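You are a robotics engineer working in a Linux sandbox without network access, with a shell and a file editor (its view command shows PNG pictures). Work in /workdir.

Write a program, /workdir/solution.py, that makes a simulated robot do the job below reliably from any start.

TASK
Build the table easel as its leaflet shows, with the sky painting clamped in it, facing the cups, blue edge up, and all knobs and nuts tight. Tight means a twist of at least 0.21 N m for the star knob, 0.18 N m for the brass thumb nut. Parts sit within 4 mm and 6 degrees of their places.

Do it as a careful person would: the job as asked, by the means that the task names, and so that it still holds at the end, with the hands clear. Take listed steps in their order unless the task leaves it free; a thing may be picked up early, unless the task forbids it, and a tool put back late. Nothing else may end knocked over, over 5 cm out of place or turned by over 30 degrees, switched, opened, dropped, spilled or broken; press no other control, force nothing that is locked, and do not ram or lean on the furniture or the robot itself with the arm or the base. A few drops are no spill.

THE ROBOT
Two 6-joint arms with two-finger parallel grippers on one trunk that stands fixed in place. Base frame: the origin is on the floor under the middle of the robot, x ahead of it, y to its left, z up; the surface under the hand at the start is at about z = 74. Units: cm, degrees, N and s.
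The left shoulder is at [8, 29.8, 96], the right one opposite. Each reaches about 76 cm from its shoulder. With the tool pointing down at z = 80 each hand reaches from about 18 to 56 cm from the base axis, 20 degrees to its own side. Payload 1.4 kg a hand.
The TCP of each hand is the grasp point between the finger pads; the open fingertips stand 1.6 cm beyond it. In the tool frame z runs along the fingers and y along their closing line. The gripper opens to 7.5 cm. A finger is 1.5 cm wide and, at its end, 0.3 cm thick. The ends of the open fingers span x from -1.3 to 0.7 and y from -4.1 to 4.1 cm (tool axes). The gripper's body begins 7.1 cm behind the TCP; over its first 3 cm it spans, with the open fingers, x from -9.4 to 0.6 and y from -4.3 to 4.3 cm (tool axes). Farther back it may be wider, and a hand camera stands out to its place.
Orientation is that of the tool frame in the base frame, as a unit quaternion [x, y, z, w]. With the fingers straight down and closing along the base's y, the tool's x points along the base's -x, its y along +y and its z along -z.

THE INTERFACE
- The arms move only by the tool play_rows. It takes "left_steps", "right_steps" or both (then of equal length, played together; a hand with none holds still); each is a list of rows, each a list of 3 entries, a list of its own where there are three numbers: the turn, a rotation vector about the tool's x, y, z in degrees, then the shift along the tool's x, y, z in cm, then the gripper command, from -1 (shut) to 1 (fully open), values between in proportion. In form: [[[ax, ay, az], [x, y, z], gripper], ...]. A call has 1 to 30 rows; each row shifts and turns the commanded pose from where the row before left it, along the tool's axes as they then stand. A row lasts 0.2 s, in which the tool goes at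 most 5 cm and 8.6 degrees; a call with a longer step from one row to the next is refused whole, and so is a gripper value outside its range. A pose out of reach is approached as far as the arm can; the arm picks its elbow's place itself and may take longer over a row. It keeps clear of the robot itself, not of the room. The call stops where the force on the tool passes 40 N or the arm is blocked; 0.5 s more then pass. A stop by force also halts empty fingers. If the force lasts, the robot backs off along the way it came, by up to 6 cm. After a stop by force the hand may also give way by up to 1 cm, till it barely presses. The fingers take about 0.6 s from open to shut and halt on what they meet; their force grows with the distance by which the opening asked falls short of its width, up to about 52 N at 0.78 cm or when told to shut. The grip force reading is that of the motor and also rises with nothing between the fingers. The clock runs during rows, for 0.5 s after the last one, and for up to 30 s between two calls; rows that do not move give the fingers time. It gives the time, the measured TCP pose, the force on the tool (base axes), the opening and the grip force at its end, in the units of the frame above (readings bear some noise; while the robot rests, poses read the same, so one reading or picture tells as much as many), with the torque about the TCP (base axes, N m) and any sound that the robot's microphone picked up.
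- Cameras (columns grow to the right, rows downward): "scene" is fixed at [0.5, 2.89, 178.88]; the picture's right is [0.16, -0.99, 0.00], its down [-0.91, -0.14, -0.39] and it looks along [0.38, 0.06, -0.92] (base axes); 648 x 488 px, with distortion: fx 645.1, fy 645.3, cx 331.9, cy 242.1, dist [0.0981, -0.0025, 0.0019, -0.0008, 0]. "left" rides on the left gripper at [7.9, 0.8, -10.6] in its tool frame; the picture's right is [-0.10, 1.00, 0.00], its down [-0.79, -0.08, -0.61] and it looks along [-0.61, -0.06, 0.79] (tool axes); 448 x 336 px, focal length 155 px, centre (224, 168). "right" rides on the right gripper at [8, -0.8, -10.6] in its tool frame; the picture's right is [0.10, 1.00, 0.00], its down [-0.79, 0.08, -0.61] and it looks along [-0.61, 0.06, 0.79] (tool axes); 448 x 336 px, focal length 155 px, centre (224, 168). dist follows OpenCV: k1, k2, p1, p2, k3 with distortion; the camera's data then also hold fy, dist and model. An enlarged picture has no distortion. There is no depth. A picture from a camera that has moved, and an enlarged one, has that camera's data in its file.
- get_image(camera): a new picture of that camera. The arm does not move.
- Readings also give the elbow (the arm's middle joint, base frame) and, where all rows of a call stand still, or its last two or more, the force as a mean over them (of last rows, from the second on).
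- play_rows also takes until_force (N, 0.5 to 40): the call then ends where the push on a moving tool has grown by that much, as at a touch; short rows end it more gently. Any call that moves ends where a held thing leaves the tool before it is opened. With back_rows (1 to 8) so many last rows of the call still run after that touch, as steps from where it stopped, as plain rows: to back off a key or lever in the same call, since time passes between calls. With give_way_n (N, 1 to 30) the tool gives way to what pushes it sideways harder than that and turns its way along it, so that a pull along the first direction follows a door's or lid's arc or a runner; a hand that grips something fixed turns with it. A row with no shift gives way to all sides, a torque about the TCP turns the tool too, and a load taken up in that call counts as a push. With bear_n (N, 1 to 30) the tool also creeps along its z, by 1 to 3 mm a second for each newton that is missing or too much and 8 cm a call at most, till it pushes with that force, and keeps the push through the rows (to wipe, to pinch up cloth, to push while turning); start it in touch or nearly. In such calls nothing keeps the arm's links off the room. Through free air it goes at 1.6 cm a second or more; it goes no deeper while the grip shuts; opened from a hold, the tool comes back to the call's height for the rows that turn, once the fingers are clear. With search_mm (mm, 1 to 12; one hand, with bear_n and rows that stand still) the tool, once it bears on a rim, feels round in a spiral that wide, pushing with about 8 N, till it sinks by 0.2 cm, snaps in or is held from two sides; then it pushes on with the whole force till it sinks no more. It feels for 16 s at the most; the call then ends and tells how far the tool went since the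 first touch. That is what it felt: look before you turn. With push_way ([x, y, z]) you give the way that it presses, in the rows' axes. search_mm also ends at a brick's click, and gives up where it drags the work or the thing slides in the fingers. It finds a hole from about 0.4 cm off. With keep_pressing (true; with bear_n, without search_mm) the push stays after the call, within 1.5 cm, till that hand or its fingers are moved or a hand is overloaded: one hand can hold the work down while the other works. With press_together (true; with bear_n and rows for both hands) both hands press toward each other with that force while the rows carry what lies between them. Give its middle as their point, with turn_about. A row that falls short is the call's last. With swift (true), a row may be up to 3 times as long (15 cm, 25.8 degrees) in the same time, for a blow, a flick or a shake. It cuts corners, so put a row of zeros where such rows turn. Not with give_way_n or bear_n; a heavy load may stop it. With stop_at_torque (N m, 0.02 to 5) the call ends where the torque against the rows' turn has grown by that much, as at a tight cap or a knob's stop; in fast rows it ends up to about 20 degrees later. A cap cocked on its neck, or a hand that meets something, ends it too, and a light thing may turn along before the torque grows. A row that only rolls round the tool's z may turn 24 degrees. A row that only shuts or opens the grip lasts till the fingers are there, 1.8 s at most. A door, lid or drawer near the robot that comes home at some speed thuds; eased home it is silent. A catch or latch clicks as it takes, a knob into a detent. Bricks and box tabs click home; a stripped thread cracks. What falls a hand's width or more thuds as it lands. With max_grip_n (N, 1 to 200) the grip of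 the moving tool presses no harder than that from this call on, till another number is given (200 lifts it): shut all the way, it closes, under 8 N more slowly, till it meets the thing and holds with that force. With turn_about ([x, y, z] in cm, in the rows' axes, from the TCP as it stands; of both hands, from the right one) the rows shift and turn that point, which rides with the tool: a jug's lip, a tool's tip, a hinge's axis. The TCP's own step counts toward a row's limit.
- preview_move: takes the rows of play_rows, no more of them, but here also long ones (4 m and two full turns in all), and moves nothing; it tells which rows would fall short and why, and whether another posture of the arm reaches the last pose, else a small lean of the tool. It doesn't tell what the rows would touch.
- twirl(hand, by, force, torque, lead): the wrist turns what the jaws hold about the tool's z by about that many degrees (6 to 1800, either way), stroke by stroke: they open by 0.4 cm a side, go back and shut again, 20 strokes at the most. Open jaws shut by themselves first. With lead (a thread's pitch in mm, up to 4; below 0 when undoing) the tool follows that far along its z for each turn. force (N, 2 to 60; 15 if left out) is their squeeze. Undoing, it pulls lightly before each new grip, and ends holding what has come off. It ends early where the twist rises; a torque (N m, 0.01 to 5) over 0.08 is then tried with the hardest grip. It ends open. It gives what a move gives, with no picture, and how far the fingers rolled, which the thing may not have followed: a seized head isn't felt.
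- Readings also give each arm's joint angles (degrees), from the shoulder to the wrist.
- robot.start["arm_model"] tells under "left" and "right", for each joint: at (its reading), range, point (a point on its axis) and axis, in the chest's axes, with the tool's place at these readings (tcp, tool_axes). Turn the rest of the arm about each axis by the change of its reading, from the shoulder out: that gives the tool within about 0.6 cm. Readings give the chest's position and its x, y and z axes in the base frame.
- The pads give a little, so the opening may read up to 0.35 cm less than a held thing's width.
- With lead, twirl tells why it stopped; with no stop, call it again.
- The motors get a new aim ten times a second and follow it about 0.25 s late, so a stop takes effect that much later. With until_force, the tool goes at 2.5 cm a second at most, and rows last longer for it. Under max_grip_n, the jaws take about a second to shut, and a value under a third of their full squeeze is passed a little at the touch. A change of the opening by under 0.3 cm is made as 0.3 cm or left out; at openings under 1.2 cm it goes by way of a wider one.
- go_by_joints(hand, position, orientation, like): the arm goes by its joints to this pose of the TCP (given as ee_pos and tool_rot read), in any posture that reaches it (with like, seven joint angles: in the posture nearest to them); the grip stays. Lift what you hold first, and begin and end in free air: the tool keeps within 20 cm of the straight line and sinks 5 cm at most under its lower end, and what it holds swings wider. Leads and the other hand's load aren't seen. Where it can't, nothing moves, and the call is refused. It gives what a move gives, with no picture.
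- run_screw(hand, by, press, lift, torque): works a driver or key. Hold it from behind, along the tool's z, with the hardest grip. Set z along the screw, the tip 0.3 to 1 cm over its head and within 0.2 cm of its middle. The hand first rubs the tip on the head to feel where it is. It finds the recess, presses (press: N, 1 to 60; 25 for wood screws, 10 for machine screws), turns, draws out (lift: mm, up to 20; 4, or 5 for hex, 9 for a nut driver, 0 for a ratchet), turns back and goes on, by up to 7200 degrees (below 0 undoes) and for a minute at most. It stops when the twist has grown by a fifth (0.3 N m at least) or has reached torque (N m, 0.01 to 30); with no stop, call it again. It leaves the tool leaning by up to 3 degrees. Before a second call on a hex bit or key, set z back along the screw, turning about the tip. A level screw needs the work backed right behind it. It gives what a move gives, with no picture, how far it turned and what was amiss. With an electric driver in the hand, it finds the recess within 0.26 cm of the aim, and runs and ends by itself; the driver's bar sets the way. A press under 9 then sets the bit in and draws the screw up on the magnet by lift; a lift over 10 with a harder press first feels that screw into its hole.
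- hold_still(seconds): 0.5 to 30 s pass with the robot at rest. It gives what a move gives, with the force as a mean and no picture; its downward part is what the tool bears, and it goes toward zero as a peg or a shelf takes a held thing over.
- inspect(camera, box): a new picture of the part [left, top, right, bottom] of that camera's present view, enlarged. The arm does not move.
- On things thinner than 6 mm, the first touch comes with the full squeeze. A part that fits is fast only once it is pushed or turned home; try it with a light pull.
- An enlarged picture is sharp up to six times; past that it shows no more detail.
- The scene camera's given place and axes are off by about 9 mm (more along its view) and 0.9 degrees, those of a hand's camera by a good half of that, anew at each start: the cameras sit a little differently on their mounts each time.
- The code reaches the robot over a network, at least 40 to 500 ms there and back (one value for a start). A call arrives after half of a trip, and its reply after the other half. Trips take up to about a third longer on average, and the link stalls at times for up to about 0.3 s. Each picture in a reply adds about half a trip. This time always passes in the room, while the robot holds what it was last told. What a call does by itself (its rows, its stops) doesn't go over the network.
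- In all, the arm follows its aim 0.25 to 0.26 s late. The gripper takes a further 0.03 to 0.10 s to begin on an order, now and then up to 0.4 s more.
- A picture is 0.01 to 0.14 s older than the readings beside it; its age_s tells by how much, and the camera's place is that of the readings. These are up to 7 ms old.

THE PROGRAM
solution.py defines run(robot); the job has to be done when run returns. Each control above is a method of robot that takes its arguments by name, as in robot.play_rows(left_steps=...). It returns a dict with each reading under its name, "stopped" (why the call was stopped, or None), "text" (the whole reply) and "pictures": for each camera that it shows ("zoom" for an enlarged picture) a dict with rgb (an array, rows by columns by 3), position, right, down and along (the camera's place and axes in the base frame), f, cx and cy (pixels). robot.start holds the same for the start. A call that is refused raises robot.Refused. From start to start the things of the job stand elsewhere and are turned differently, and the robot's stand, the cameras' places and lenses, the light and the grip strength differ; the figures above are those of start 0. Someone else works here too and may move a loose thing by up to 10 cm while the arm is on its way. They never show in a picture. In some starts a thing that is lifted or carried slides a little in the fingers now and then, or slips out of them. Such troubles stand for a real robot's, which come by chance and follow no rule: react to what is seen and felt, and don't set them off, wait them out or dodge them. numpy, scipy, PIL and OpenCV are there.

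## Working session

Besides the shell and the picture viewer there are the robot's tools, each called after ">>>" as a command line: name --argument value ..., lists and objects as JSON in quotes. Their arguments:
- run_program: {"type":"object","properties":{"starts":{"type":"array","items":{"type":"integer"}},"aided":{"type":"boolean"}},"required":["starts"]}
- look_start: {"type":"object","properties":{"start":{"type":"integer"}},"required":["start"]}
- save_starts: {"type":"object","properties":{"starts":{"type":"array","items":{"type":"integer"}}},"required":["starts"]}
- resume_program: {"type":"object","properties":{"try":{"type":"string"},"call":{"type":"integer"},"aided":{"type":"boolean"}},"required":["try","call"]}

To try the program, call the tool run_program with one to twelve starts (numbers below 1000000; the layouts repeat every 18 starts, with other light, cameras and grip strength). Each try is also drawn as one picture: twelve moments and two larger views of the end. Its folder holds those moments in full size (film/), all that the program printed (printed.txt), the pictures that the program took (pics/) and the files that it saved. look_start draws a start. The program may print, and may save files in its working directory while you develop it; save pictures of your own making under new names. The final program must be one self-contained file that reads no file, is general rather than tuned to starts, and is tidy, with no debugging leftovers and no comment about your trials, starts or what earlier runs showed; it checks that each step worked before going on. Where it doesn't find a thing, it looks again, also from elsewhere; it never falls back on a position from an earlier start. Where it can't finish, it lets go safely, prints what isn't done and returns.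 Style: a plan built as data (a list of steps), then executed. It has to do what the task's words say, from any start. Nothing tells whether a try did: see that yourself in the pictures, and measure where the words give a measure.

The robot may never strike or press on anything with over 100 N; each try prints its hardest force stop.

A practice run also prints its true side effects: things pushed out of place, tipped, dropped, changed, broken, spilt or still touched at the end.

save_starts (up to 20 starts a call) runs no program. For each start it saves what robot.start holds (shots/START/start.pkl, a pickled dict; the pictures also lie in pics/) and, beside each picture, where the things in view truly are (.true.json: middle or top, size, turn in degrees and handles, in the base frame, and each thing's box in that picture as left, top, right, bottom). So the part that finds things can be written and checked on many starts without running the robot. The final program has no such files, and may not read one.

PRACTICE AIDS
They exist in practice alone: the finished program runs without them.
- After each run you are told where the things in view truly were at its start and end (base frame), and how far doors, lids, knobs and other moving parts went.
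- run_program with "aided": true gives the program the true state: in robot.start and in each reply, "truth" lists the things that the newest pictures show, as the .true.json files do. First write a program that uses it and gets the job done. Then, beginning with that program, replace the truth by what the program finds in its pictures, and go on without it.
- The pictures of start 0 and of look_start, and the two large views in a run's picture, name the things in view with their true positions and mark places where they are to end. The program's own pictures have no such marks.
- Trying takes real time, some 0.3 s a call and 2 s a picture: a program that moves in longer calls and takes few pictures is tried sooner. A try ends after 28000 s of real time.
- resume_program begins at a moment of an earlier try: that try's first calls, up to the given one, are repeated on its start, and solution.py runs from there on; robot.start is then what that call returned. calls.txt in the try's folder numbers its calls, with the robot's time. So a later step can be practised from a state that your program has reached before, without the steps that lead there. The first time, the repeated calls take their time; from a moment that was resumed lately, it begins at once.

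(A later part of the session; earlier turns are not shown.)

```bash
cd /workdir && sed -n '/STEP 1/,$p' runs/035_start54/log.txt | cut -c1-250 | head -75; cat src/k_carry.py
```

```text
  67 #28 STEP 1 mount foot beam cpu 45 real 112
  67 #28 choose beam 11.1 left 4
  97 #29   play l 1  [  6.03  59.5  107.21] F [-0.3, 0.7, 0.4] M [-0.02, -0.01, 0.03] gap 7.51 
 102 #30   play l 19  [17.83 23.91 83.54] F [1.7, 0.5, 0.7] M [0.01, 0.03, -0.09] gap 7.51 
 102 #31   study 57 base 0.89/106 ledge 0.99/191 clamp 0.89/129 upright 1.00/33 upright 1.00/6 rail 0.92/99 painting 0.80/94 cup 0.70/20 peg 0.54/28 peg 0.57/28 robot 1.00/33 robot 1.00/38
 102 #32   study 58 base 0.88/367 beam 1.00/95 ledge 0.99/192 clamp 0.89/129 upright 0.98/369 upright 0.98/334 rail 0.77/196 painting 0.79/94 cup 0.72/40 cup 0.74/19 knob 0.50/10 nut 0.93/40 peg 0.52/27 peg 0.62/64 robot 1.00/59 robot 0.94/49
 106 #33   play l 15  [18.06 23.74 80.27] F [1.1, -1.2, -1.1] M [0.0, 0.0, 0.03] gap 7.51 
 107 #34   play l 10  [17.64 23.92 80.26] F [-0.2, 0.2, 0.1] M [-0.03, -0.02, 0.02] gap 7.51 left hand out of reach, approached as far as the arm can: row 2 (row 2: the arm would meet the robot's body; short by 0.4 cm and 1.0 degrees)
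 108 #35   play l 10  [17.59 23.86 80.35] F [0.0, 0.5, 0.2] M [-0.01, 0.0, 0.0] gap 7.51 left hand out of reach, approached as far as the arm can: row 2 (row 2: the arm would meet the robot's body; short by 0.6 cm and 2.0 degrees)
 108 #36   study 59 base 0.86/94 ledge 0.99/134 clamp 0.90/144 upright 1.00/12 rail 0.97/31 painting 0.78/69 cup 1.00/18 peg 0.57/14 peg 0.83/18 robot 1.00/12
 108 #37   study 60 base 0.91/327 beam 1.00/83 ledge 0.99/133 clamp 0.90/144 upright 0.98/347 upright 0.98/327 rail 0.68/157 painting 0.82/82 cup 0.80/40 cup 1.00/18 nut 0.90/40 peg 0.57/14 peg 0.73/26 robot 0.97/32 robot 0.91/23
 108 #37 align [ 0.25  0.11 -0.02] [-0.2  0.5 -0.3]
 110 #38   play l 10  [17.53 23.94 80.29] F [-1.5, 0.0, 0.9] M [0.02, 0.02, 0.02] gap 7.51 left hand out of reach, approached as far as the arm can: row 2 (row 2: the arm would meet the robot's body; short by 0.6 cm and 2.0 degrees)
 111 #39   play l 10  [17.5  24.07 80.2 ] F [1.5, -0.5, -0.4] M [-0.04, 0.03, 0.0] gap 7.51 left hand out of reach, approached as far as the arm can: row 2 (row 2: the arm would meet the robot's body; short by 0.4 cm and 1.0 degrees)
 112 #40   play l 10  [17.55 23.96 80.28] F [0.2, 0.4, -0.3] M [0.04, 0.01, -0.01] gap 7.51 left hand out of reach, approached as far as the arm can: row 2 (row 2: the arm would meet the robot's body; short by 0.6 cm and 2.0 degrees)
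 115 #41   play l 14  [16.81 23.89 79.84] F [8.3, 5.5, 17.8] M [-0.9, -0.07, 0.3] gap 7.45 
 117 #42   play l 5  [17.61 23.87 80.19] F [0.1, 0.4, -2.3] M [-0.02, 0.01, 0.01] gap 7.51 
 117 #42 TROUBLE mount the left hand was stopped
 117 #42 choose beam 11.4 left 4
 118 #43   play l 5  [18.18 23.82 82.49] F [0.7, 0.8, -1.9] M [0.0, -0.04, -0.02] gap 7.51 
 119 #44   play l 1  [18.19 23.85 82.48] F [0.8, -0.9, -1.0] M [-0.01, 0.01, -0.02] gap 7.51 
 120 #45   play l 1  [17.88 23.82 83.34] F [2.2, -0.2, -0.5] M [0.0, -0.07, -0.03] gap 7.51 
 120 #46   study 61 base 0.93/109 ledge 0.98/193 clamp 0.90/136 upright 1.00/32 rail 0.96/97 painting 0.82/92 cup 0.57/23 peg 0.41/29 peg 0.46/28 robot 1.00/33 robot 1.00/36
 120 #47   study 62 base 0.88/372 beam 0.59/98 ledge 0.98/192 clamp 0.90/136 upright 0.98/367 upright 0.99/334 rail 0.80/200 painting 0.82/92 cup 0.80/40 cup 0.57/23 nut 0.90/40 peg 0.41/27 peg 0.59/64 robot 1.00/57 robot 0.92/48
 122 #48   play l 15  [17.57 23.93 80.34] F [0.2, 0.4, 1.0] M [-0.05, 0.05, -0.01] gap 7.51 left hand out of reach, approached as far as the arm can: row 7 (row 7: the arm would meet the robot's body; short by 0.5 cm and 1.0 degrees)
 124 #49   play l 10  [17.61 23.9  80.23] F [0.8, -0.9, 0.6] M [-0.02, 0.02, 0.0] gap 7.51 left hand out of reach, approached as far as the arm can: row 2 (row 2: the arm would meet the robot's body; short by 0.4 cm and 1.0 degrees)
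 125 #50   play l 10  [17.51 23.98 80.3 ] F [-1.8, 2.2, -0.5] M [-0.07, -0.05, -0.01] gap 7.51 left hand out of reach, approached as far as the arm can: row 2 (row 2: the arm would meet the robot's body; short by 0.5 cm and 1.0 degrees)
 125 #51   study 63 base 0.91/94 ledge 0.99/137 clamp 0.94/140 upright 1.00/10 rail 0.93/30 painting 0.70/67 cup 1.00/17 peg 0.56/16 peg 0.67/18 robot 1.00/11
 125 #52   study 64 base 0.90/329 beam 0.07/85 ledge 0.99/136 clamp 0.93/141 upright 0.99/344 upright 0.98/327 rail 0.65/158 painting 0.76/82 cup 0.82/40 cup 1.00/17 nut 0.90/39 peg 0.56/16 peg 0.62/26 robot 1.00/31 robot 0.91/22
 125 #52   study 65 base 0.90/329 beam 0.68/93 ledge 0.99/136 clamp 0.93/141 upright 0.99/344 upright 0.98/327 rail 0.65/158 painting 0.76/82 cup 0.83/48 cup 1.00/17 nut 0.89/38 peg 0.56/16 peg 0.62/26 robot 1.00/31 robot 0.91/22
 125 #52 align [-0.38 -0.58 -0.13] [-0.5  0.9 -0.2]
 127 #53   play l 10  [17.53 23.96 80.3 ] F [-0.9, 0.4, -0.4] M [-0.07, -0.03, -0.03] gap 7.51 left hand out of reach, approached as far as the arm can: row 1 (row 1: the arm would meet the robot's body; short by 0.9 cm and 1.0 degrees)
 128 #54   play l 10  [17.49 24.01 80.3 ] F [1.7, -0.3, 0.7] M [0.01, 0.0, 0.04] gap 7.51 left hand out of reach, approached as far as the arm can: row 1 (row 1: the arm would meet the robot's body; short by 0.6 cm and 1.0 degrees)
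 128 #55   play l 10  [17.49 24.02 80.3 ] F [1.2, -1.0, -1.0] M [0.02, 0.0, 0.0] gap 7.51 left hand out of reach, approached as far as the arm can: row 1 (row 1: the arm would meet the robot's body; short by 0.5 cm and 1.0 degrees)
 128 #55 TROUBLE mount the left hand falls short
 128 #55 touch beam left [17.85 14.38 79.05] [  -0.  -173.3  -15.8] [[-0.0, -0.0, -0.4], [1.9, 2.3, -0.4]]
 131 #56   play l 5  [20.18 23.55 80.18] F [-2.3, -0.5, 1.5] M [0.0, 0.0, 0.02] gap 7.51 
 132 #57   play l 5  [20.5  23.38 82.61] F [0.1, 0.6, -2.2] M [-0.03, -0.01, 0.01] gap 7.51 
 134 #58   play l 1  [20.53 23.39 82.68] F [-1.7, 0.4, -0.4] M [-0.08, -0.06, 0.01] gap 0.0 
 135 #59   play l 5  [18.08 15.89 82.49] F [-1.9, 2.6, 0.9] M [-0.04, -0.01, -0.03] gap 0.0 
 135 #60   study 66 base 0.95/76 ledge 0.99/148 clamp 0.93/179 upright 0.93/80 upright 0.98/57 rail 0.92/12 painting 0.73/90 peg 0.80/10 peg 0.78/9 robot 0.75/8 robot 0.09/11
 135 #61   study 67 base 0.86/556 beam 0.75/162 ledge 0.99/147 clamp 0.93/240 upright 0.97/410 upright 0.97/382 rail 1.00/12 painting 0.78/121 nut 0.91/34 peg 0.86/57 peg 0.77/56 robot 0.75/8 robot 0.36/22
 139 #62   play l 14  [18.4  16.07 80.36] F [0.7, 0.6, 0.4] M [-0.02, 0.01, 0.0] gap 0.0 
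 139 #63   study 68 base 0.95/22 ledge 1.00/109 clamp 0.88/184 upright 0.90/67 upright 0.98/46 painting 0.74/78 cup 0.53/17
 139 #64   study 69 base 0.85/476 beam 0.69/158 ledge 1.00/109 clamp 0.88/218 upright 0.97/398 upright 0.98/371 painting 0.79/109 cup 0.72/18 cup 0.47/17 nut 0.91/34 peg 0.73/48 peg 0.74/47 robot 0.18/11
 139 #64 align [-0.1  -0.01 -0.05] [-0.1  0.  -0. ]
 142 #65   play l 6  [18.1  16.41 79.68] F [5.2, -4.0, 19.2] M [-0.17, -0.4, 0.05] gap 0.0 
 145 #66   play l 12  [18.6  16.98 79.72] F [-1.8, -6.1, 9.5] M [-0.22, -0.08, 0.1] gap 0.0 
 147 #67   play l 6  [18.59 17.02 82.55] F [1.4, -0.5, -1.5] M [0.04, -0.05, -0.03] gap 0.0 
 147 #68   study 70 base 0.86/102 ledge 0.99/158 clamp 0.93/178 upright 0.92/100 upright 1.00/64 rail 0.95/78 painting 0.76/84 cup 0.57/23 peg 0.67/24 peg 0.76/29 robot 0.87/15 robot 0.12/16
 147 #69   study 71 base 0.84/523 beam 0.35/193 ledge 0.99/158 clamp 0.92/186 upright 0.97/433 upright 0.98/384 rail 0.80/123 painting 0.77/103 cup 0.92/24 cup 0.68/31 nut 0.90/48 peg 0.71/72 peg 0.68/73 robot 0.90/21 robot 0.14/29
 147 #69   study 72 base 0.84/522 beam 0.44/198 ledge 0.99/158 clamp 0.92/186 upright 0.97/432 upright 0.98/383 rail 0.80/121 painting 0.77/103 cup 0.96/23 cup 0.68/31 nut 0.90/48 peg 0.71/72 peg 0.67/73 robot 0.90/21 robot 0.14/29
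 147 #69 TROUBLE mount the beam is not where it was
 154 #70   play l 21  [  6.56  59.09 107.19] F [-0.9, -2.9, -3.7] M [0.02, 0.0, -0.03] gap 0.0 
 154 #76   study 73 base 0.86/1161 beam 0.36/324 ledge 0.80/643 clamp 0.85/609 upright 0.96/382 upright 0.96/463 rail 0.78/339 painting 0.92/925 cup 0.78/85 cup 0.63/249 knob 0.71/76 knob 0.57/76 nut 0.92/125 nut 0.68/140 peg 0.84/98 peg 0.74/97
 154 #76 again beam 1.09 [17.2 17.2 74. ] [ 0.   0.  87.8] [17.91 16.86 74.  ] [ 0.   0.  86.9]
 154 #76 touch beam left [18.04 16.93 79.05] [  -0.  -173.3  -15.8] [[-0.0, -0.0, -0.4], [1.9, -2.3, -0.4]]
 158 #77   play l 1  [  6.55  59.08 107.2 ] F [0.4, -0.4, -0.3] M [0.02, 0.01, -0.01] gap 0.0 
 163 #78   play l 21  [18.27 18.15 82.78] F [-0.8, 0.7, 0.9] M [0.02, 0.05, -0.04] gap 0.0 
 163 #79   study 74 base 0.92/106 ledge 0.99/168 clamp 0.90/177 upright 0.91/79 upright 1.00/50 rail 1.00/36 painting 0.76/84 peg 0.62/13 robot 0.82/11 robot 0.07/15
 163 #80   study 75 base 0.86/546 beam 1.00/167 ledge 0.99/167 clamp 0.90/207 upright 0.95/415 upright 0.98/368 rail 1.00/35 painting 0.79/98 cup 0.65/17 cup 0.62/8 nut 0.88/48 peg 0.77/52 peg 0.72/58 robot 0.82/11 robot 0.04/26
 167 #81   play l 14  [18.27 17.86 80.39] F [-0.4, 0.1, -0.6] M [0.01, 0.01, -0.01] gap 0.0 
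 170 #82   play l 10  [18.23 18.27 80.31] F [2.4, -2.3, -1.1] M [0.05, 0.02, -0.02] gap 0.0 
 170 #83   study 76 base 0.95/21 ledge 0.98/124 clamp 0.86/168 upright 0.90/68 upright 1.00/29 painting 0.72/68 cup 0.63/27
 170 #84   study 77 base 0.87/448 beam 0.99/159 ledge 0.98/124 clamp 0.82/169 upright 0.96/399 upright 0.98/346 painting 0.75/84 cup 0.68/31 cup 0.63/27 nut 0.96/48 peg 0.61/46 peg 0.84/45 robot 0.27/11
 170 #84 align [0.01 0.01 0.01] [-0.1  0.2 -0. ]
 172 #85   play l 6  [18.22 18.31 79.71] F [2.5, -3.0, 18.6] M [-0.15, -0.36, 0.0] gap 0.0 
 175 #86   play l 13  [19.26 17.11 79.89] F [-1.7, 2.8, 5.1] M [0.04, -0.04, 0.01] gap 0.0 
 177 #87   play l 6  [19.32 17.19 82.79] F [-2.2, 2.0, 0.8] M [0.02, -0.05, 0.03] gap 0.0 
 177 #88   study 78 base 0.80/120 beam 0.38/24 ledge 0.99/187 clamp 0.92/177 upright 0.96/97 upright 1.00/68 rail 0.97/76 painting 0.73/74 cup 0.60/25 peg 0.78/27 peg 0.88/25 robot 0.83/18 robot 0.00/20
 177 #88   study 79 base 0.79/120 beam 0.22/50 ledge 0.99/185 clamp 0.88/178 upright 0.96/96 upright 1.00/67 rail 0.97/76 painting 0.74/74 cup 0.60/25 peg 0.81/27 peg 0.88/25 robot 0.83/18 robot 0.00/20
 177 #88 TROUBLE mount the beam is not where it was
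 183 #89   play l 21  [  6.73  58.77 107.3 ] F [0.8, 0.5, -1.6] M [0.02, 0.04, 0.02] gap 0.0 
 183 #95   study 80 base 0.86/1162 beam 0.26/453 ledge 0.81/643 clamp 0.83/611 upright 0.96/379 upright 0.96/464 rail 0.78/339 painting 0.92/925 cup 0.84/79 cup 0.64/249 knob 0.70/76 knob 0.59/76 nut 0.92/125 nut 0.68/139 peg 0.85/98 peg 0.71/97
 183 #95 again beam 1.09 [17.2 16.8 74. ] [ 0.   0.  87.7] [19.08 14.61 74.  ] [ 0.   0.  87.9]


# ---------------------------------------------------------------- picking up, carrying and putting down

RELAY = {kind: 11.0 for kind in HANDLING} | {"peg": 15.0, "painting": 20.0}
FIRM = Body("table", None, np.eye(4))
APRON = Shape().box(both(14), (-10, 8), (0, 30))


def close_up(part):
    """What to enlarge when looking at a part: nothing for a big one."""
    return reach_of(part) if np.ptp(part.shape.corners, axis=0).max() < 6 else None


def ghost(kind, T):
    """A part where it is yet to come."""
    return Body(kind, SHAPES[kind], T, FIRM)


class Carrier(Scout):
    """Moves the parts about on the table."""

    def fixed_things(self, but=()):
        return [thing for thing in self.things if thing not in but and thing.chain()[-1].kind != "tool"] + self.fixtures

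    def loose(self, kind):
        return [thing for thing in self.things if thing.kind == kind and thing.parent is None]

    def picks(self, part, obstacles):
        """The ways to take hold of a part, or the one way in which it is held."""
        for arm in self.arms:
            if arm.load is part:
                return {(arm, arm.grasp): Option(0.0, arm, arm.grasp, None)}
        return options(self.arms, part.kind, part.T, LIFT, [body for body in obstacles if part not in body.chain()])

    def free_spots(self, part, poses, obstacles, margin):
        """Which of the poses keep the part on the table and leave the margin between it and the obstacles."""
        P = ((poses[:, None, :3, :3] @ part.shape.cloud(2.0)[:, :, None])[..., 0] + poses[:, None, :3, 3]).reshape(-1, 3)
        return ((distances(P, obstacles) > margin) & self.clutter.bears(P)).reshape(len(poses), -1).all(1)

    def plan_relay(self, part, puts, now, then, spared=(), stand=None):
        """The cost, pick and put of a move on the table after which the part can be taken with a grasp of puts.

        It is to be out of the way of the spared options, and of the easel where that stands or is to stand."""
        now, then = ([body for body in bodies if body is not part] for bodies in (now, then))
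        picks, best = self.picks(part, now), (math.inf, None, None)
        if not picks or not puts:
            return best
        yaws = range(0, 360 // len(HANDLING[part.kind].turns), 15)
        spots = np.array([on_table(x, y, yaw) @ REST[part.kind] for x in range(21, 58, 3) for y in range(-39, 52, 3) for yaw in yaws])
        ends = []
        for found in (picks, puts):
            keys = sorted(found, key=lambda key: found[key].cost + key[1].cost)
            keys = [key for arm in self.arms for key in [key for key in keys if key[0] is arm][:4]]
            ends.append((keys, np.array([found[key].cost + key[1].cost + ease(*key, part.kind, spots, LIFT[::2]).min(1) for key in keys])))
        costs = ends[0][1].min(0) + ends[1][1].min(0) + np.linalg.norm(spots[:, :3, 3] - part.T[:3, 3], axis=1) / 40
        order = np.argsort(costs)[:np.isfinite(costs).sum()]
        if len(order):
            apron = Body("room", APRON, self.base.T if stand is None else stand)
            order = order[self.free_spots(part, spots[order], list({*now, *then, apron}), 2.2)]
        order = (k for k in order[:600] if all(option.room([ghost(part.kind, spots[k])]) > 1.5 for option in spared))
        for k in itertools.islice(order, 80):
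            if costs[k] > best[0] - 1:
                break
            give, take = (keys[each[:, k].argmin()] for keys, each in ends)
            put = best_turn(*give, part.kind, spots[k], LIFT, now)
            cost = picks[give].cost + give[1].cost + put.cost + puts[take].cost + take[1].cost
            if cost < best[0]:
                best = min(best, (cost + best_turn(*take, part.kind, spots[k], LIFT, then).cost, picks[give], put), key=lambda item: item[0])
        return best

    def clasp(self, arm, part, held):
        self.shut(arm, HANDLING[part.kind].squeeze)
        if abs(arm.gap - held.width + 0.1) > 0.45:
            self.open(arm, held.opening)
            self.withdraw(arm)
            raise Trouble("the fingers did not close on the %s" % part.kind)
        part.parent, part.local, part.perch, arm.load, arm.grasp = arm.tool, inv(held.pose), 0.0, part, held
        self.doubt.reset(part, IN_HAND)

    def release(self, arm, parent, T, doubt):
        part = arm.load
        self.open(arm, min(arm.grasp.opening, arm.grasp.width + 1.3))
        arm.load, part.parent = None, parent
        part.place(T)
        self.doubt.reset(part, doubt)

    def withdraw(self, arm, far=4.0):
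        """Draw the open hand off along the freest line."""
        T, best = arm.tool.T, (-math.inf, None)
        for way in (Z, -T[:3, 2], unit(Z - T[:3, 2]), -unit(T[:3, 2] * (1, 1, 0))):
            qs = np.array([arm.joints_for(shift(*(way * d)) @ T, 1) for d in np.linspace(0, far, 5)[1:]])
            if slack(qs).min() > 0:
                rooms = [arm.room([q], arm.gap, self.obstacles(arm), floor=TABLE - 1) for q in qs]
                best = max(best, (min(rooms) + 0.2 * rooms[-1], tuple(way)))
        if best[1] is None or self.glide(arm, shift(*(far * np.array(best[1]))) @ T):
            raise Trouble("the %s hand can't draw back" % arm.side)

    def spread(self, arm, gap):
        """Make an arm ready for work, with the fingers set to this gap where they meet nothing."""
        for _ in range(3):
            if min(arm.room([arm.q], width, self.obstacles(arm)) for width in np.linspace(arm.gap, gap, 4)) < 0.7:
                self.withdraw(arm, 2.5)
        self.park(self.other(arm))
        before = arm.gap
        self.open(arm, gap)
        if abs(arm.gap - gap) > 0.5:
            self.open(arm, before)
            self.withdraw(arm)
            raise Trouble("something is in the %s fingers' way" % arm.side)

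    def close_in(self, arm, goal, look, close, looks=2):
        """Bring the tool to the pose that goal() tells, till a look confirms it."""
        for _ in range(looks):
            self.settle(arm, goal(), close=close)
            look()
            far, angle = gap_between(arm.tool.T, goal())
            note("align", fmt(inv(goal()) @ arm.tool.T))
            if far < close and angle < 6 * close:
                return
        self.settle(arm, goal(), close=close)

    def pick(self, part, option):
        arm, held = option.arm, option.grasp
        if arm.load is part:
            return
        G = inv(part.T) @ option.pose @ held.pose
        self.spread(arm, held.opening)
        planned = part.T
        self.travel(arm, LIFT[0] @ part.T @ G)
        self.look(arm, close_up(part), part)
        if gap_between(planned, part.T)[0] > 1.2:
            raise Trouble("the %s has been shifted" % part.kind)
        above = np.clip(part.bounds()[1][2] + 0.4 - apply(part.T @ G, TIPS)[:, 2].min(), 1.4, 3.0)
        self.close_in(arm, lambda: shift(z=above) @ part.T @ G, lambda: self.look(arm, close_up(part), part), 0.18, 1)
        self.settle(arm, part.T @ G, 0.6, 0.12, 0.65)
        overhung = STAND.corners[:, 0].max() + 0.7 - part.bounds()[0][0]
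        self.clasp(arm, part, held)
        if overhung > 0:
            self.glide(arm, shift(overhung, 0, 0.4) @ arm.tool.T, 0.5)
        self.glide(arm, LIFT[0] @ arm.tool.T)
        self.look(arm, close_up(part))
        note("lifted", fmt(held.pose @ part.local))

    def feed(self, arm, goal, start, end, rows, wiggle=(0, 0, 0)):
        """Carry the held part from goal(start) to goal(end), trembling, and wiggled along its x and y and about its z."""
        steps = np.arange(1, rows + 1)
        sizes = np.minimum(1, np.minimum(steps, rows - steps) / 3)
        asides = wiggle * sizes[:, None] * np.sin(steps[:, None] * np.pi / (3, 7, 4))
        aims = [self.reading_for(arm, goal(start + (end - start) * min(1, k / (rows - 2))) @ shift(x, y) @ turn(Z, yaw) @ inv(arm.load.local))
                for k, (x, y, yaw) in zip(steps, asides)]
        return self.play(arm, self.shaken(arm, aims, 0.8 * sizes))

    def put_down(self, arm, T):
        part = arm.load
        self.travel(arm, LIFT[0] @ T @ inv(part.local))
        self.doubt.widen(part, IN_HAND)
        self.close_in(arm, lambda: shift(z=1.0) @ T @ inv(part.local), lambda: self.look(arm, close_up(part)), 0.25)
        self.feed(arm, lambda height: shift(z=height) @ T, 1.0, -0.15, 8)
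        self.release(arm, None, T, LYING * (1.5, 0.3, 0.3))
        self.withdraw(arm)
        self.look(arm, close_up(part), part)

    def shift_part(self, part, pick, put):
        note("shift", part.kind, pick.arm.side, HANDLING[part.kind].grasps.index(pick.grasp), fmt(put.pose))
        self.pick(part, pick)
        self.put_down(pick.arm, put.pose)

    def plan_stow(self, part, spared, stand=None):
        """The pick and put that take a part out of the way, to where it can be picked up again."""
        anyhow = {(arm, held): Option(0.0, arm, held, None) for arm in self.arms for held in HANDLING[part.kind].grasps}
        return self.plan_relay(part, anyhow, self.fixed_things(), self.fixed_things(), spared, stand)[1:]

    def make_way(self, part, near, wish):
        """Stow a loose part near the point, without which wish(obstacles) has options; tells whether there was one."""
        others = [thing for thing in self.things if thing.parent is None and thing not in (part, self.base)]
        for other in sorted(others, key=lambda thing: clearance(near[None], [thing], floor=0) + np.linalg.norm(thing.T[:3, 3] - near) / 9)[:6]:
            found = list(filter(None, wish(self.fixed_things([part, other]))))
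            pick, put = self.plan_stow(other, sorted(found, key=lambda option: option.cost)[:2]) if found else (None, None)
            if pick:
                self.shift_part(other, pick, put)
                return True
        return False

    def touch(self, part, option, normal, moves):
        """Set shut fingertips on a part, and move them by the steps given."""
        arm, T = option.arm, option.pose
        note("touch", part.kind, arm.side, fmt(T), np.round(moves, 1).tolist())
        G, root = inv(part.T) @ T, part.chain()[-1]
        self.spread(arm, 0.0)
        self.travel(arm, shift(*(3 * normal)) @ T)
        self.look(arm, close_up(part), root)
        self.close_in(arm, lambda: shift(*(0.8 * normal)) @ part.T @ G, lambda: self.look(arm, close_up(part), root), 0.15, 1)
        T = part.T @ G
        for move in moves:
            self.glide(arm, shift(*move) @ T, 0.3)
        self.glide(arm, shift(*(3 * normal)) @ arm.tool.T)

    def plan_drag(self, part, others):
        """How a fingertip on its top can draw a part to where it can be picked up: a list of one option, and the move."""
        shoulders = sorted((links(arm.side, arm.q)[0][:3, 3] - part.T[:3, 3] for arm in self.arms), key=np.linalg.norm)
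        inward = math.degrees(math.atan2(shoulders[0][1], shoulders[0][0])) if part.T[0, 3] > 40 else 0.0
        top = apply(part.T @ inv(REST[part.kind]), [(0, 0, part.bounds()[1][2] - TABLE - 1.0 * (part.kind == "cup"))])
        if best_touch(self.arms, top, Z, [-0.35 * Z], None, others):
            for far, aside in itertools.product((3, 4, 5, 6.5, 8), (0, 25, -25, 50, -50)):
                move = far * turn(Z, inward + aside)[:3, 0]
                way = np.array([shift(*(move * s)) @ part.T for s in (0.4, 0.7, 1.0)])
                if self.free_spots(part, way, [body for body in others if body is not self.fixtures[0]], 0.4).all() and any(
                        option.cost < 12 for option in options(self.arms, part.kind, shift(*(-0.15 * move)) @ way[-1], LIFT, others).values()):
                    touch = best_touch(self.arms, top, Z, [-0.35 * Z, move - 0.35 * Z], None, others)
                    if touch:
                        return [touch], move
        return [], None

    def free_up(self, part):
        """Do something for a part that no hand can pick up: move another one aside, or draw it over the table."""
        where = part.T[:3, 3]
        touches, move = self.plan_drag(part, self.fixed_things([part]))
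        if touches:
            self.touch(part, touches[0], Z, [-0.35 * Z, move - 0.35 * Z])
            part.local = shift(*move) @ part.local
            self.doubt.reset(part, LYING * (6, 0.8, 0.8))
            self.look(touches[0].arm, close_up(part), part)
        elif not (self.make_way(part, where, lambda others: self.picks(part, others).values())
                  or self.make_way(part, where, lambda others: self.plan_drag(part, others)[0])):
            raise Trouble("no hand can get at the %s" % part.kind)
```

```bash
cd /workdir && cat src/h_shop.py src/j_grasp.py
```

```text
# ---------------------------------------------------------------- the robot and what it knows

class Trouble(Exception):
    """A step did not go as it should."""


class Lost(Trouble):
    """A thing is not where it should be."""

    def __init__(self, body):
        super().__init__("the %s is not where it was" % body.kind)
        self.body = body


TREMOR = np.array([0.45, 0.45, 0.55, 0.7, 0.7, 0.7])
LYING = play((0, 0, 1), (1, 1, 0))
IN_HAND = play((0.6, 1.5, 0.6), (0.15, 0.06, 0.15))


def read_pose(reply, side):
    return pose(Rotation.from_quat(reply[side + "_tool_rot"]).as_matrix(), reply[side + "_ee_pos"])


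def row(A, B, grip):
    step = untwist(inv(A) @ B)
    return [np.degrees(step[:3]).round(4).tolist(), step[3:].round(4).tolist(), grip]


def pooled(shares, body):
    """The support of a body together with all that rides on it; None where they are out of sight."""
    each = np.array([share for thing, share in shares.items() if body in thing.chain()])
    return (each[:, 0] @ each[:, 1] + 0.01) / (each[:, 1].sum() + 1) if len(each) else None


def reach_of(body, margin=0.6):
    """The corners of a box round the body."""
    lo, hi = body.bounds()
    return box_corners(lo - margin, hi + margin)


def paced(poses, cm, degrees):
    """Rows' poses along a finely given way, with a gentle start and end."""
    lengths = np.cumsum([0] + [max(far / cm, angle / degrees, 1e-6) for far, angle in map(gap_between, poses, poses[1:])])
    n = math.ceil(lengths[-1] + 2) if lengths[-1] > 1 else 1
    speeds = np.minimum(np.minimum(np.arange(n) + 1, n - np.arange(n)) / 3, 1)
    marks = np.interp(np.cumsum(speeds) / speeds.sum() * lengths[-1], lengths, np.arange(len(poses)))
    return [blend(poses[k], poses[k + 1], m - k) for m in marks for k in [min(int(m), len(poses) - 2)]]


class Shop:
    """Moves the arms, takes pictures and keeps the model of the table in step with them."""

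    def __init__(self, robot):
        start = robot.start
        self.robot, self.rng, self.doubt = robot, np.random.default_rng(0), Doubt()
        self.things, self.fixtures = [], [Body("robot", STAND, np.eye(4))]
        self.lenses, self.scene = start["pictures"], Body("camera", None, np.eye(4))
        self.arms = [Arm(side, inv(read_pose(start, side)) @ picture_pose(self.lenses[side])) for side in SIDE]
        self.distrust()
        self.read(start)
        for arm in self.arms:
            arm.aim = arm.reading

    def distrust(self):
        """Forget what has been learnt about the errors of the arms and cameras."""
        self.scene.local, self.fixtures[0].local = picture_pose(self.lenses["scene"]), np.eye(4)
        self.doubt.reset(self.scene, play(0.7, 0.8))
        self.doubt.reset(self.fixtures[0], play((0, 0, 0.3), (0.4, 0.2, 0.1)))
        for arm in self.arms:
            arm.camera.local, arm.errors[:] = arm.mount, 0
            self.doubt.reset(arm, np.eye(ERRORS))
            self.doubt.reset(arm.camera, play(0.35, 0.4))

    def read(self, reply):
        for arm in self.arms:
            far, angle = gap_between(arm.reading, read_pose(reply, arm.side))
            arm.reading, arm.gap = read_pose(reply, arm.side), reply[arm.side + "_finger_gap"]
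            self.doubt.fade(arm, math.exp(-far / 25 - angle / 50 - (0.06 if far > 0.03 else 0)))
            arm.update()
        self.reply = reply
        return reply

    def other(self, arm):
        return self.arms[1 - self.arms.index(arm)]

    def obstacles(self, arm, but=()):
        things = [thing for thing in self.things if arm.load not in thing.chain() and thing not in but]
        return things + self.fixtures + self.other(arm).bodies()

    # -- moving

    def play(self, arm, aims, **options):
        """Play rows through these commanded poses; tells why they stopped, if they did."""
        for k in range(0, len(aims), 30):
            some = aims[k:k + 30]
            rows = [row(A, B, arm.grip) for A, B in zip([arm.aim] + some, some)]
            reply = self.read(self.robot.play_rows(**{arm.side + "_steps": rows}, **options))
            arm.aim = arm.reading if reply["stopped"] else some[-1]
            note("play", arm.side, len(rows), options, reply)
            if arm.load and arm.grip == -1 and arm.gap < arm.grasp.width - 0.8:
                raise Lost(self.disown(arm))
            if reply["stopped"]:
                return reply["stopped"]
        return None

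    def disown(self, arm):
        """The load has left the fingers: it is taken to lie below them till it is found."""
        part, arm.load = arm.load, None
        part.attach(None)
        part.local = shift(z=TABLE - part.bounds()[0][2]) @ part.local
        self.doubt.reset(part, LYING)
        return part

    def reading_for(self, arm, T):
        q = arm.joints_for(T)
        if slack(q) < -0.5:
            raise Trouble("a pose is out of the %s arm's reach" % arm.side)
        return forward(arm.side, q)

    def glide(self, arm, T, cm=1.0, degrees=4.0, **options):
        """Move the tool straight to T."""
        way = [arm.aim] + line_of(arm.aim, self.reading_for(arm, T), 50, 50)
        return self.play(arm, paced(way, cm, degrees), **options)

    def shaken(self, arm, aims, sizes):
        """The aims with a tremor of the joints laid over them, which undoes their friction."""
        return [forward(arm.side, inverse(arm.side, aim) + (-1) ** k * size * TREMOR) for k, (aim, size) in enumerate(zip(aims, sizes))]

    def settle(self, arm, T, cm=1.0, close=0.07, lag=2.0):
        """Move the tool straight to T through free air, and make up for what it falls short, unless that is over the lag."""
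        start = arm.aim
        for trust in (1.0, 0.7, 0.6):
            goal = self.reading_for(arm, T)
            aims = paced([arm.aim, goal], cm, 4.0) + self.shaken(arm, [goal] * 9, np.linspace(1, 0, 9))
            if self.play(arm, aims) or gap_between(arm.aim, arm.reading)[0] > lag:
                self.play(arm, paced([arm.aim, start], cm, 4.0))
                raise Trouble("the %s hand was stopped" % arm.side)
            arm.aim = blend(arm.aim, arm.reading, trust)
            far, angle = gap_between(arm.tool.T, T)
            if far < close and angle < 6 * close:
                return
        if far > 0.5:
            raise Trouble("the %s hand falls short" % arm.side)

    def travel(self, arm, T):
        """Bring the tool to T round all that is in the way."""
        goal = inverse(arm.side, self.reading_for(arm, T))
        way = next(filter(None, (find_way(arm, goal, self.obstacles(arm), self.rng, margin) for margin in (1.8, 1.1))), None)
        if way is None:
            raise Trouble("there is no free way for the %s arm" % arm.side)
        arm.aim, arm.watching, aims = arm.reading, False, []
        for a, b in zip(way, way[1:]):
            poses = [forward(arm.side, q) for q in [a] + between(a, b, 1.5)]
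            aims += paced(poses, *((3.5, 7.5) if arm.load is None else (2.5, 6.0)))
        if self.play(arm, aims) or gap_between(arm.reading, arm.aim)[0] > 3:
            raise Trouble("the %s arm was held up on its way" % arm.side)

    def open(self, arm, gap):
        arm.grip = float(np.clip(gap / 3.75 - 1, -1, 1))
        self.play(arm, [arm.aim])

    def shut(self, arm, force):
        arm.grip = -1.0
        self.play(arm, [arm.aim], max_grip_n=force)

    # -- looking

    def shoot(self, arm=None, around=None):
        """A picture of an arm's camera or of the scene camera; an enlarged one of the points around, if given."""
        name, camera = (arm.side, arm.camera) if arm else ("scene", self.scene)
        if around is None:
            return View(self.robot.get_image(camera=name)["pictures"][name], camera)
        lens = self.lenses[name]
        size = np.array(lens["rgb"].shape[1::-1])
        Q = apply(inv(camera.T), around)
        U = np.clip(Q[:, :2] / np.maximum(Q[:, 2:], 1) * lens["f"] + (lens["cx"], lens["cy"]), 0, size)
        half = size / 2 * np.clip(((np.ptp(U, axis=0) + 16) / size).max(), 0.22, 1)
        middle = np.clip((U.min(0) + U.max(0)) / 2, half, size - half)
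        box = np.r_[middle - half, middle + half].round().astype(int).tolist()
        return View(self.robot.inspect(camera=name, box=box)["pictures"]["zoom"], camera)

    def screens(self):
        return self.things + self.fixtures[:1] + [body for arm in self.arms for body in arm.bodies()]

    def supports(self, views, bodies):
        """For each body, the share of its visible edge that the views confirm, and how many points that is."""
        screens, shares = self.screens(), {}
        for body in bodies:
            each = np.array([view.support(body, screens) for view in views])
            shares[body] = (each[:, 0] @ each[:, 1] / max(1, each[:, 1].sum()), int(each[:, 1].sum()))
        return shares

    def study(self, views, marks):
        """Bring the model into line with what these pictures show of the marks. Returns the supports of those in view."""
        arms = [arm for arm in self.arms if any(view.camera is arm.camera for view in views)]
        screens = self.screens()
        targets = [mark for mark in marks if any(len(view.visible(mark, screens)[0]) >= 8 for view in views)]
        for attempt in range(2):
            nodes = {node for body in targets + [view.camera for view in views] for node in body.chain()}
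            bodies = [key for key in self.doubt.spans if key in nodes]
            free, gain = self.doubt.freedom(bodies, [arm for arm in self.arms if arm in arms or arm.tool in nodes])
            before = {body: body.local for body in free}
            a, spread = fit(views, targets, free, screens, rng=self.rng)
            if attempt == 0:
                shares = self.supports(views, targets)
            for body, local in before.items():
                body.local = local
            good = [body for body in targets if shares[body][0] > 0.4]
            if len(good) == len(targets) or attempt == 1:
                self.doubt.accept(gain, a, spread)
            if len(good) in (0, len(targets)):
                break
            targets = good
        for view in views:
            view.charts = {}
        note("study", views, shares, self)
        return shares

    def look(self, arm, around=None, needed=None, whole=True, afar=None):
        """Study the hand's view, and the parts of it and of a second camera's that show the points around and afar.

        The needed thing and the load are sought more widely."""
        for thing in self.things:
            if thing.parent is None:
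                self.doubt.widen(thing, LYING * (0.1, 0.03, 0.03))
        self.doubt.widen(self.scene, play(0.02, 0.03))
        views = [self.shoot(arm)] if whole else []
        second = self.other(arm) if self.other(arm).watching else None
        views += [self.shoot(camera, P) for camera, P in ((arm, around), (second, afar)) if P is not None]
        marks = self.things + arm.fingers * (arm.load is None)
        shares = self.study(views, marks)
        if needed and afar is None and pooled(shares, needed) is None:
            views.append(self.shoot(None, reach_of(needed, 6)))
            shares = self.study(views, marks)
        for body, doubt in ((needed, LYING * (5, 1.2, 1.2)), (arm.load, 4 * IN_HAND)):
            if body and (pooled(shares, body) or 1) < 0.55:
                self.doubt.widen(body, doubt)
                shares = self.study(views, marks)
        if needed and (pooled(shares, needed) or 1) < 0.45:
            raise Lost(needed)
        return shares


# ---------------------------------------------------------------- choosing how to hold a part

class Grasp:
    """The tool in a part's axes, the part's width between the pads, the opening to come with, and a cost."""

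    def __init__(self, pose, width, opening, cost):
        self.pose, self.width, self.opening, self.cost = pose, width, opening, cost


def pinch(point, pitch, level, depth=0.7):
    """The tool with the point between its pads, depth beyond the TCP, raised or lowered till the fingers reach the level."""
    G = tool_at(point, 0, pitch) @ shift(-0.1, 0, -depth)
    return shift(z=level - apply(G, FINGERS[1].corners)[:, 2].min()) @ G


def across(width, opening, places, level, pitches, extra=0):
    """Grasps across a part that lies along x, from both of its ends' sides; the first place and pitch are the best."""
    return [Grasp(turn(Z, yaw) @ pinch((x, 0, 0), pitch, level), width, opening,
                  extra + abs(x - places[0]) / 4 + abs(pitch - pitches[0]) / 30)
            for yaw in (0, 180) for x in places for pitch in pitches]


def about(width, opening, level, pitches, extra=0):
    """Grasps of a round part; the first pitch is the best."""
    return [Grasp(pinch((0, 0, 0), pitch, level), width, opening, extra + abs(pitch - pitches[0]) / 20) for pitch in pitches]


def moved(T, grasps):
    return [Grasp(T @ g.pose, g.width, g.opening, g.cost) for g in grasps]


def turns(step):
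    return np.array([turn(Z, angle) for angle in range(0, 360, step)])


ROUND, TWO_WAYS, ONE_WAY = turns(15), turns(180), turns(360)
LAID = turn(X, 90) @ turn(Z, 90)
BY_SOCKET = [Grasp(shift(x=k * 8.97) @ turn(Z, 90) @ shift(x=-0.25) @ pinch((0, 0, 0), pitch, BEAM - 0.85, 1.3), 6.07, 7.5, 6)
             for k in (-1, 1) for pitch in (-12, -20)]
Handling = collections.namedtuple("Handling", "turns squeeze grasps")
HANDLING = {
    "base": Handling(ONE_WAY, 200, moved(shift(0, STUD_Y, BOARD), across(4, 5.6, (0,), 0.6, (0, 15, -15, 30)))),
    "beam": Handling(TWO_WAYS, 200, across(4, 5.0, (0,), 1.4, (0, 15, 30, -15))[:4] + BY_SOCKET),
    "knob": Handling(ROUND, 200, about(3.05, 4.4, 0.25, (0, 15, 30, 45, -15))),
    "upright": Handling(TWO_WAYS, 200, [Grasp(LAID @ pinch((z, 0, 0), pitch, -0.55), 1.8, 2.6, abs(z - 9) / 3 + abs(pitch + 20) / 15)
                                       for z in (9, 11, 13) for pitch in (-30, -20, -12, 0)]),
    "peg": Handling(ROUND, 200, about(1.4, 2.8, 3.05, (-30, -42, -20, -10, 0, 15, 30, 45))),
    "ledge": Handling(ONE_WAY, 200, across(5.6, 6.8, (-8.9,), 0.2, (47, 43, 51)) + across(5.6, 6.8, (0, -4), 0.3, (0, 20, -20))),
    "painting": Handling(ONE_WAY, 30, across(1.8, 3.4, (0, -4), 11.2, (20, 32, 45)) + across(1.8, 3.4, (-7.5,), 11.0, (45, 60, 75), 2)),
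    "clamp": Handling(ONE_WAY, 200, across(5.8, 7.0, (0, -3, -5.5, 3), 0.3, (15, 0, 30, 45))),
    "rail": Handling(TWO_WAYS, 200, across(2.4, 3.8, (0, -2.5, 2.5, -5, 5), 0.2, (15, 0, 30, 45))[:20]),
    "nut": Handling(ROUND, 200, about(2.6, 4.0, 0.3, (25, 35, 45, 12, 0, -15))),
    "cup": Handling(ROUND, 12, about(4.2, 5.8, 1.6, (30, 42, 50, 15, 0, -15, -30))),
}
NUDGE, YIELDING = 0.9, ("beam", "upright", "ledge", "clamp", "rail", "knob", "nut", "cup")
LIFT = np.array([shift(z=height) for height in (4.5, 2, 0)])


class Option(collections.namedtuple("Option", "cost arm grasp pose")):
    """A part at a pose, held by an arm with a grasp."""

    def room(self, obstacles):
        qs = [self.arm.joints_for(lift @ self.pose @ self.grasp.pose, 1) for lift in LIFT[::2]]
        return self.arm.room(qs, self.grasp.opening, obstacles, floor=0)


def strain(arm, tools):
    """How hard runs of tool poses (along the last axis but two) are on the arm; infinite where it can't do them."""
    q = inverse(arm.side, tools)
    lens = (tools @ arm.camera.local[:, 3])[..., :3]
    barred = (STAND.distance(lens.reshape(-1, 3)).reshape(lens.shape[:-1]) < 1.5) | (lens[..., 2] < TABLE + 1.2)
    least = np.where(barred, -1, slack(q)).min(-1)
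    return np.where(least < 0, np.inf, np.maximum(0, 30 - least) ** 2 / 120 + np.abs(q[..., -1, 4:]) @ (1 / 90, 1 / 200))


def ease(arm, held, kind, poses, offsets):
    """The cost of this grasp for each of the part's poses and each of its like turns, obstacles aside."""
    return strain(arm, offsets @ (poses[..., None, :, :] @ HANDLING[kind].turns @ held.pose)[..., None, :, :])


def only_nudges(arm, qs, gap, obstacles):
    """Whether the fingertips go free, so that their sloping backs at most edge a loose part aside."""
    firm = [body for body in obstacles if body.parent or body.kind not in YIELDING]
    tips = np.vstack([cloud[cloud[:, 2] > 0.8] + (0, way * gap / 2, 0) for way, cloud in FINGER_CLOUDS.items()])
    tips = np.vstack([apply(arm.tool_of(links(arm.side, q)), tips) for q in qs])
    return clearance(tips, obstacles, floor=0) > 0.15 and arm.room(qs, gap, firm, floor=TABLE - 0.6) > 0


def screened(eye, point, obstacles):
    """Whether a part hides what lies round the point from the eye."""
    point = point + 1.2 * unit(eye - point)
    near = [body for body in obstacles if body.kind in HANDLING and np.linalg.norm(body.T[:3, 3] - point) < 25]
    return any(body.shape.hides(apply(inv(body.T), eye), apply(inv(body.T), [point]), -0.3)[0] for body in near)


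def best_turn(arm, held, kind, T, offsets, obstacles):
    """The best of the like turns of a part at T for this grasp, with the hand going through the offsets."""
    best, costs = Option(math.inf, arm, held, None), ease(arm, held, kind, T, offsets)
    for k in np.argsort(costs):
        if costs[k] >= best.cost:
            break
        qs = [arm.joints_for(offset @ T @ HANDLING[kind].turns[k] @ held.pose, 1) for offset in offsets]
        if slack(np.array(qs)).min() < 2:
            continue
        room = arm.room(qs[-1:], held.opening, obstacles, floor=TABLE - 0.6)
        if room > -NUDGE:
            room = min(room, arm.room(qs[:-1], held.opening, obstacles, floor=TABLE - 0.6))
        cost = costs[k] + 4 * max(0, 0.7 - room)
        if cost < best.cost and HANDLING[kind].turns is ROUND:
            eye = (offsets[-2] @ T @ ROUND[k] @ held.pose @ arm.camera.local)[:3, 3]
            cost += 6 * screened(eye, apply(T, (0, 0, SHAPES[kind].corners[:, 2].max())), obstacles)
        if cost < best.cost and (room > 0 or room > -NUDGE and only_nudges(arm, qs, held.opening, obstacles)):
            best = Option(cost, arm, held, T @ HANDLING[kind].turns[k])
    return best


def options(arms, kind, T, offsets, obstacles):
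    """For each arm and grasp that can serve, the best way to hold a part at T."""
    found = (best_turn(arm, held, kind, T, offsets, obstacles) for arm in arms for held in HANDLING[kind].grasps)
    return {(option.arm, option.grasp): option for option in found if option.pose is not None}


def best_pair(picks, puts):
    """The cost, pick and put of the best grasp that serves at both ends."""
    pairs = [(picks[key].cost + puts[key].cost + key[1].cost, picks[key], puts[key]) for key in picks if key in puts]
    return min(pairs, key=lambda pair: pair[0], default=(math.inf, None, None))


FINGERTIP = Grasp(np.eye(4), 0, 0, 0)
TIPS = np.array([(0.68, 0, 1.55), (-0.35, 0, 1.4)])
TOUCHES = np.array([tool_at((0, 0, 0), yaw, pitch) @ turn(Z, roll) for yaw in range(-90, 91, 15)
                    for pitch in (-25, -12, 0, 20, 40, 52, 60, 70) for roll in (0, -60, 60, -90, 90)])


def best_touch(arms, points, normal, moves, part, obstacles):
    """The option for setting shut fingertips on one of these points of a part, and going through the moves."""
    tips = TIPS @ TOUCHES[:, :3, :3].transpose(0, 2, 1)
    tips = tips[np.arange(len(tips)), (tips @ normal).argmin(1)]
    tools = np.array([shift(*(point - tip)) @ R for point in points for R, tip in zip(TOUCHES, tips)])
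    slants = np.degrees(np.arccos(np.clip(-tools[:, :3, 2] @ normal, -1, 1)))
    offsets = np.array([shift(*move) for move in [3 * normal] + moves + [moves[-1] + 2 * normal]])
    costs = np.array([strain(arm, offsets @ tools[:, None]) + np.where(slants < 66, slants / 15, np.inf) for arm in arms])
    for i, k in np.argwhere(np.isfinite(costs))[np.argsort(costs[np.isfinite(costs)])][:300]:
        arm = arms[i]
        qs = np.array([arm.joints_for(offset @ tools[k], 1) for offset in offsets])
        if slack(qs).min() > 1.5 and arm.room(qs, 0, obstacles) > 0.2:
            if part is None or arm.room([arm.joints_for(shift(*(0.4 * normal)) @ tools[k])], 0, [part]) > 0:
                return Option(costs[i, k], arm, FINGERTIP, tools[k])
    return None
```

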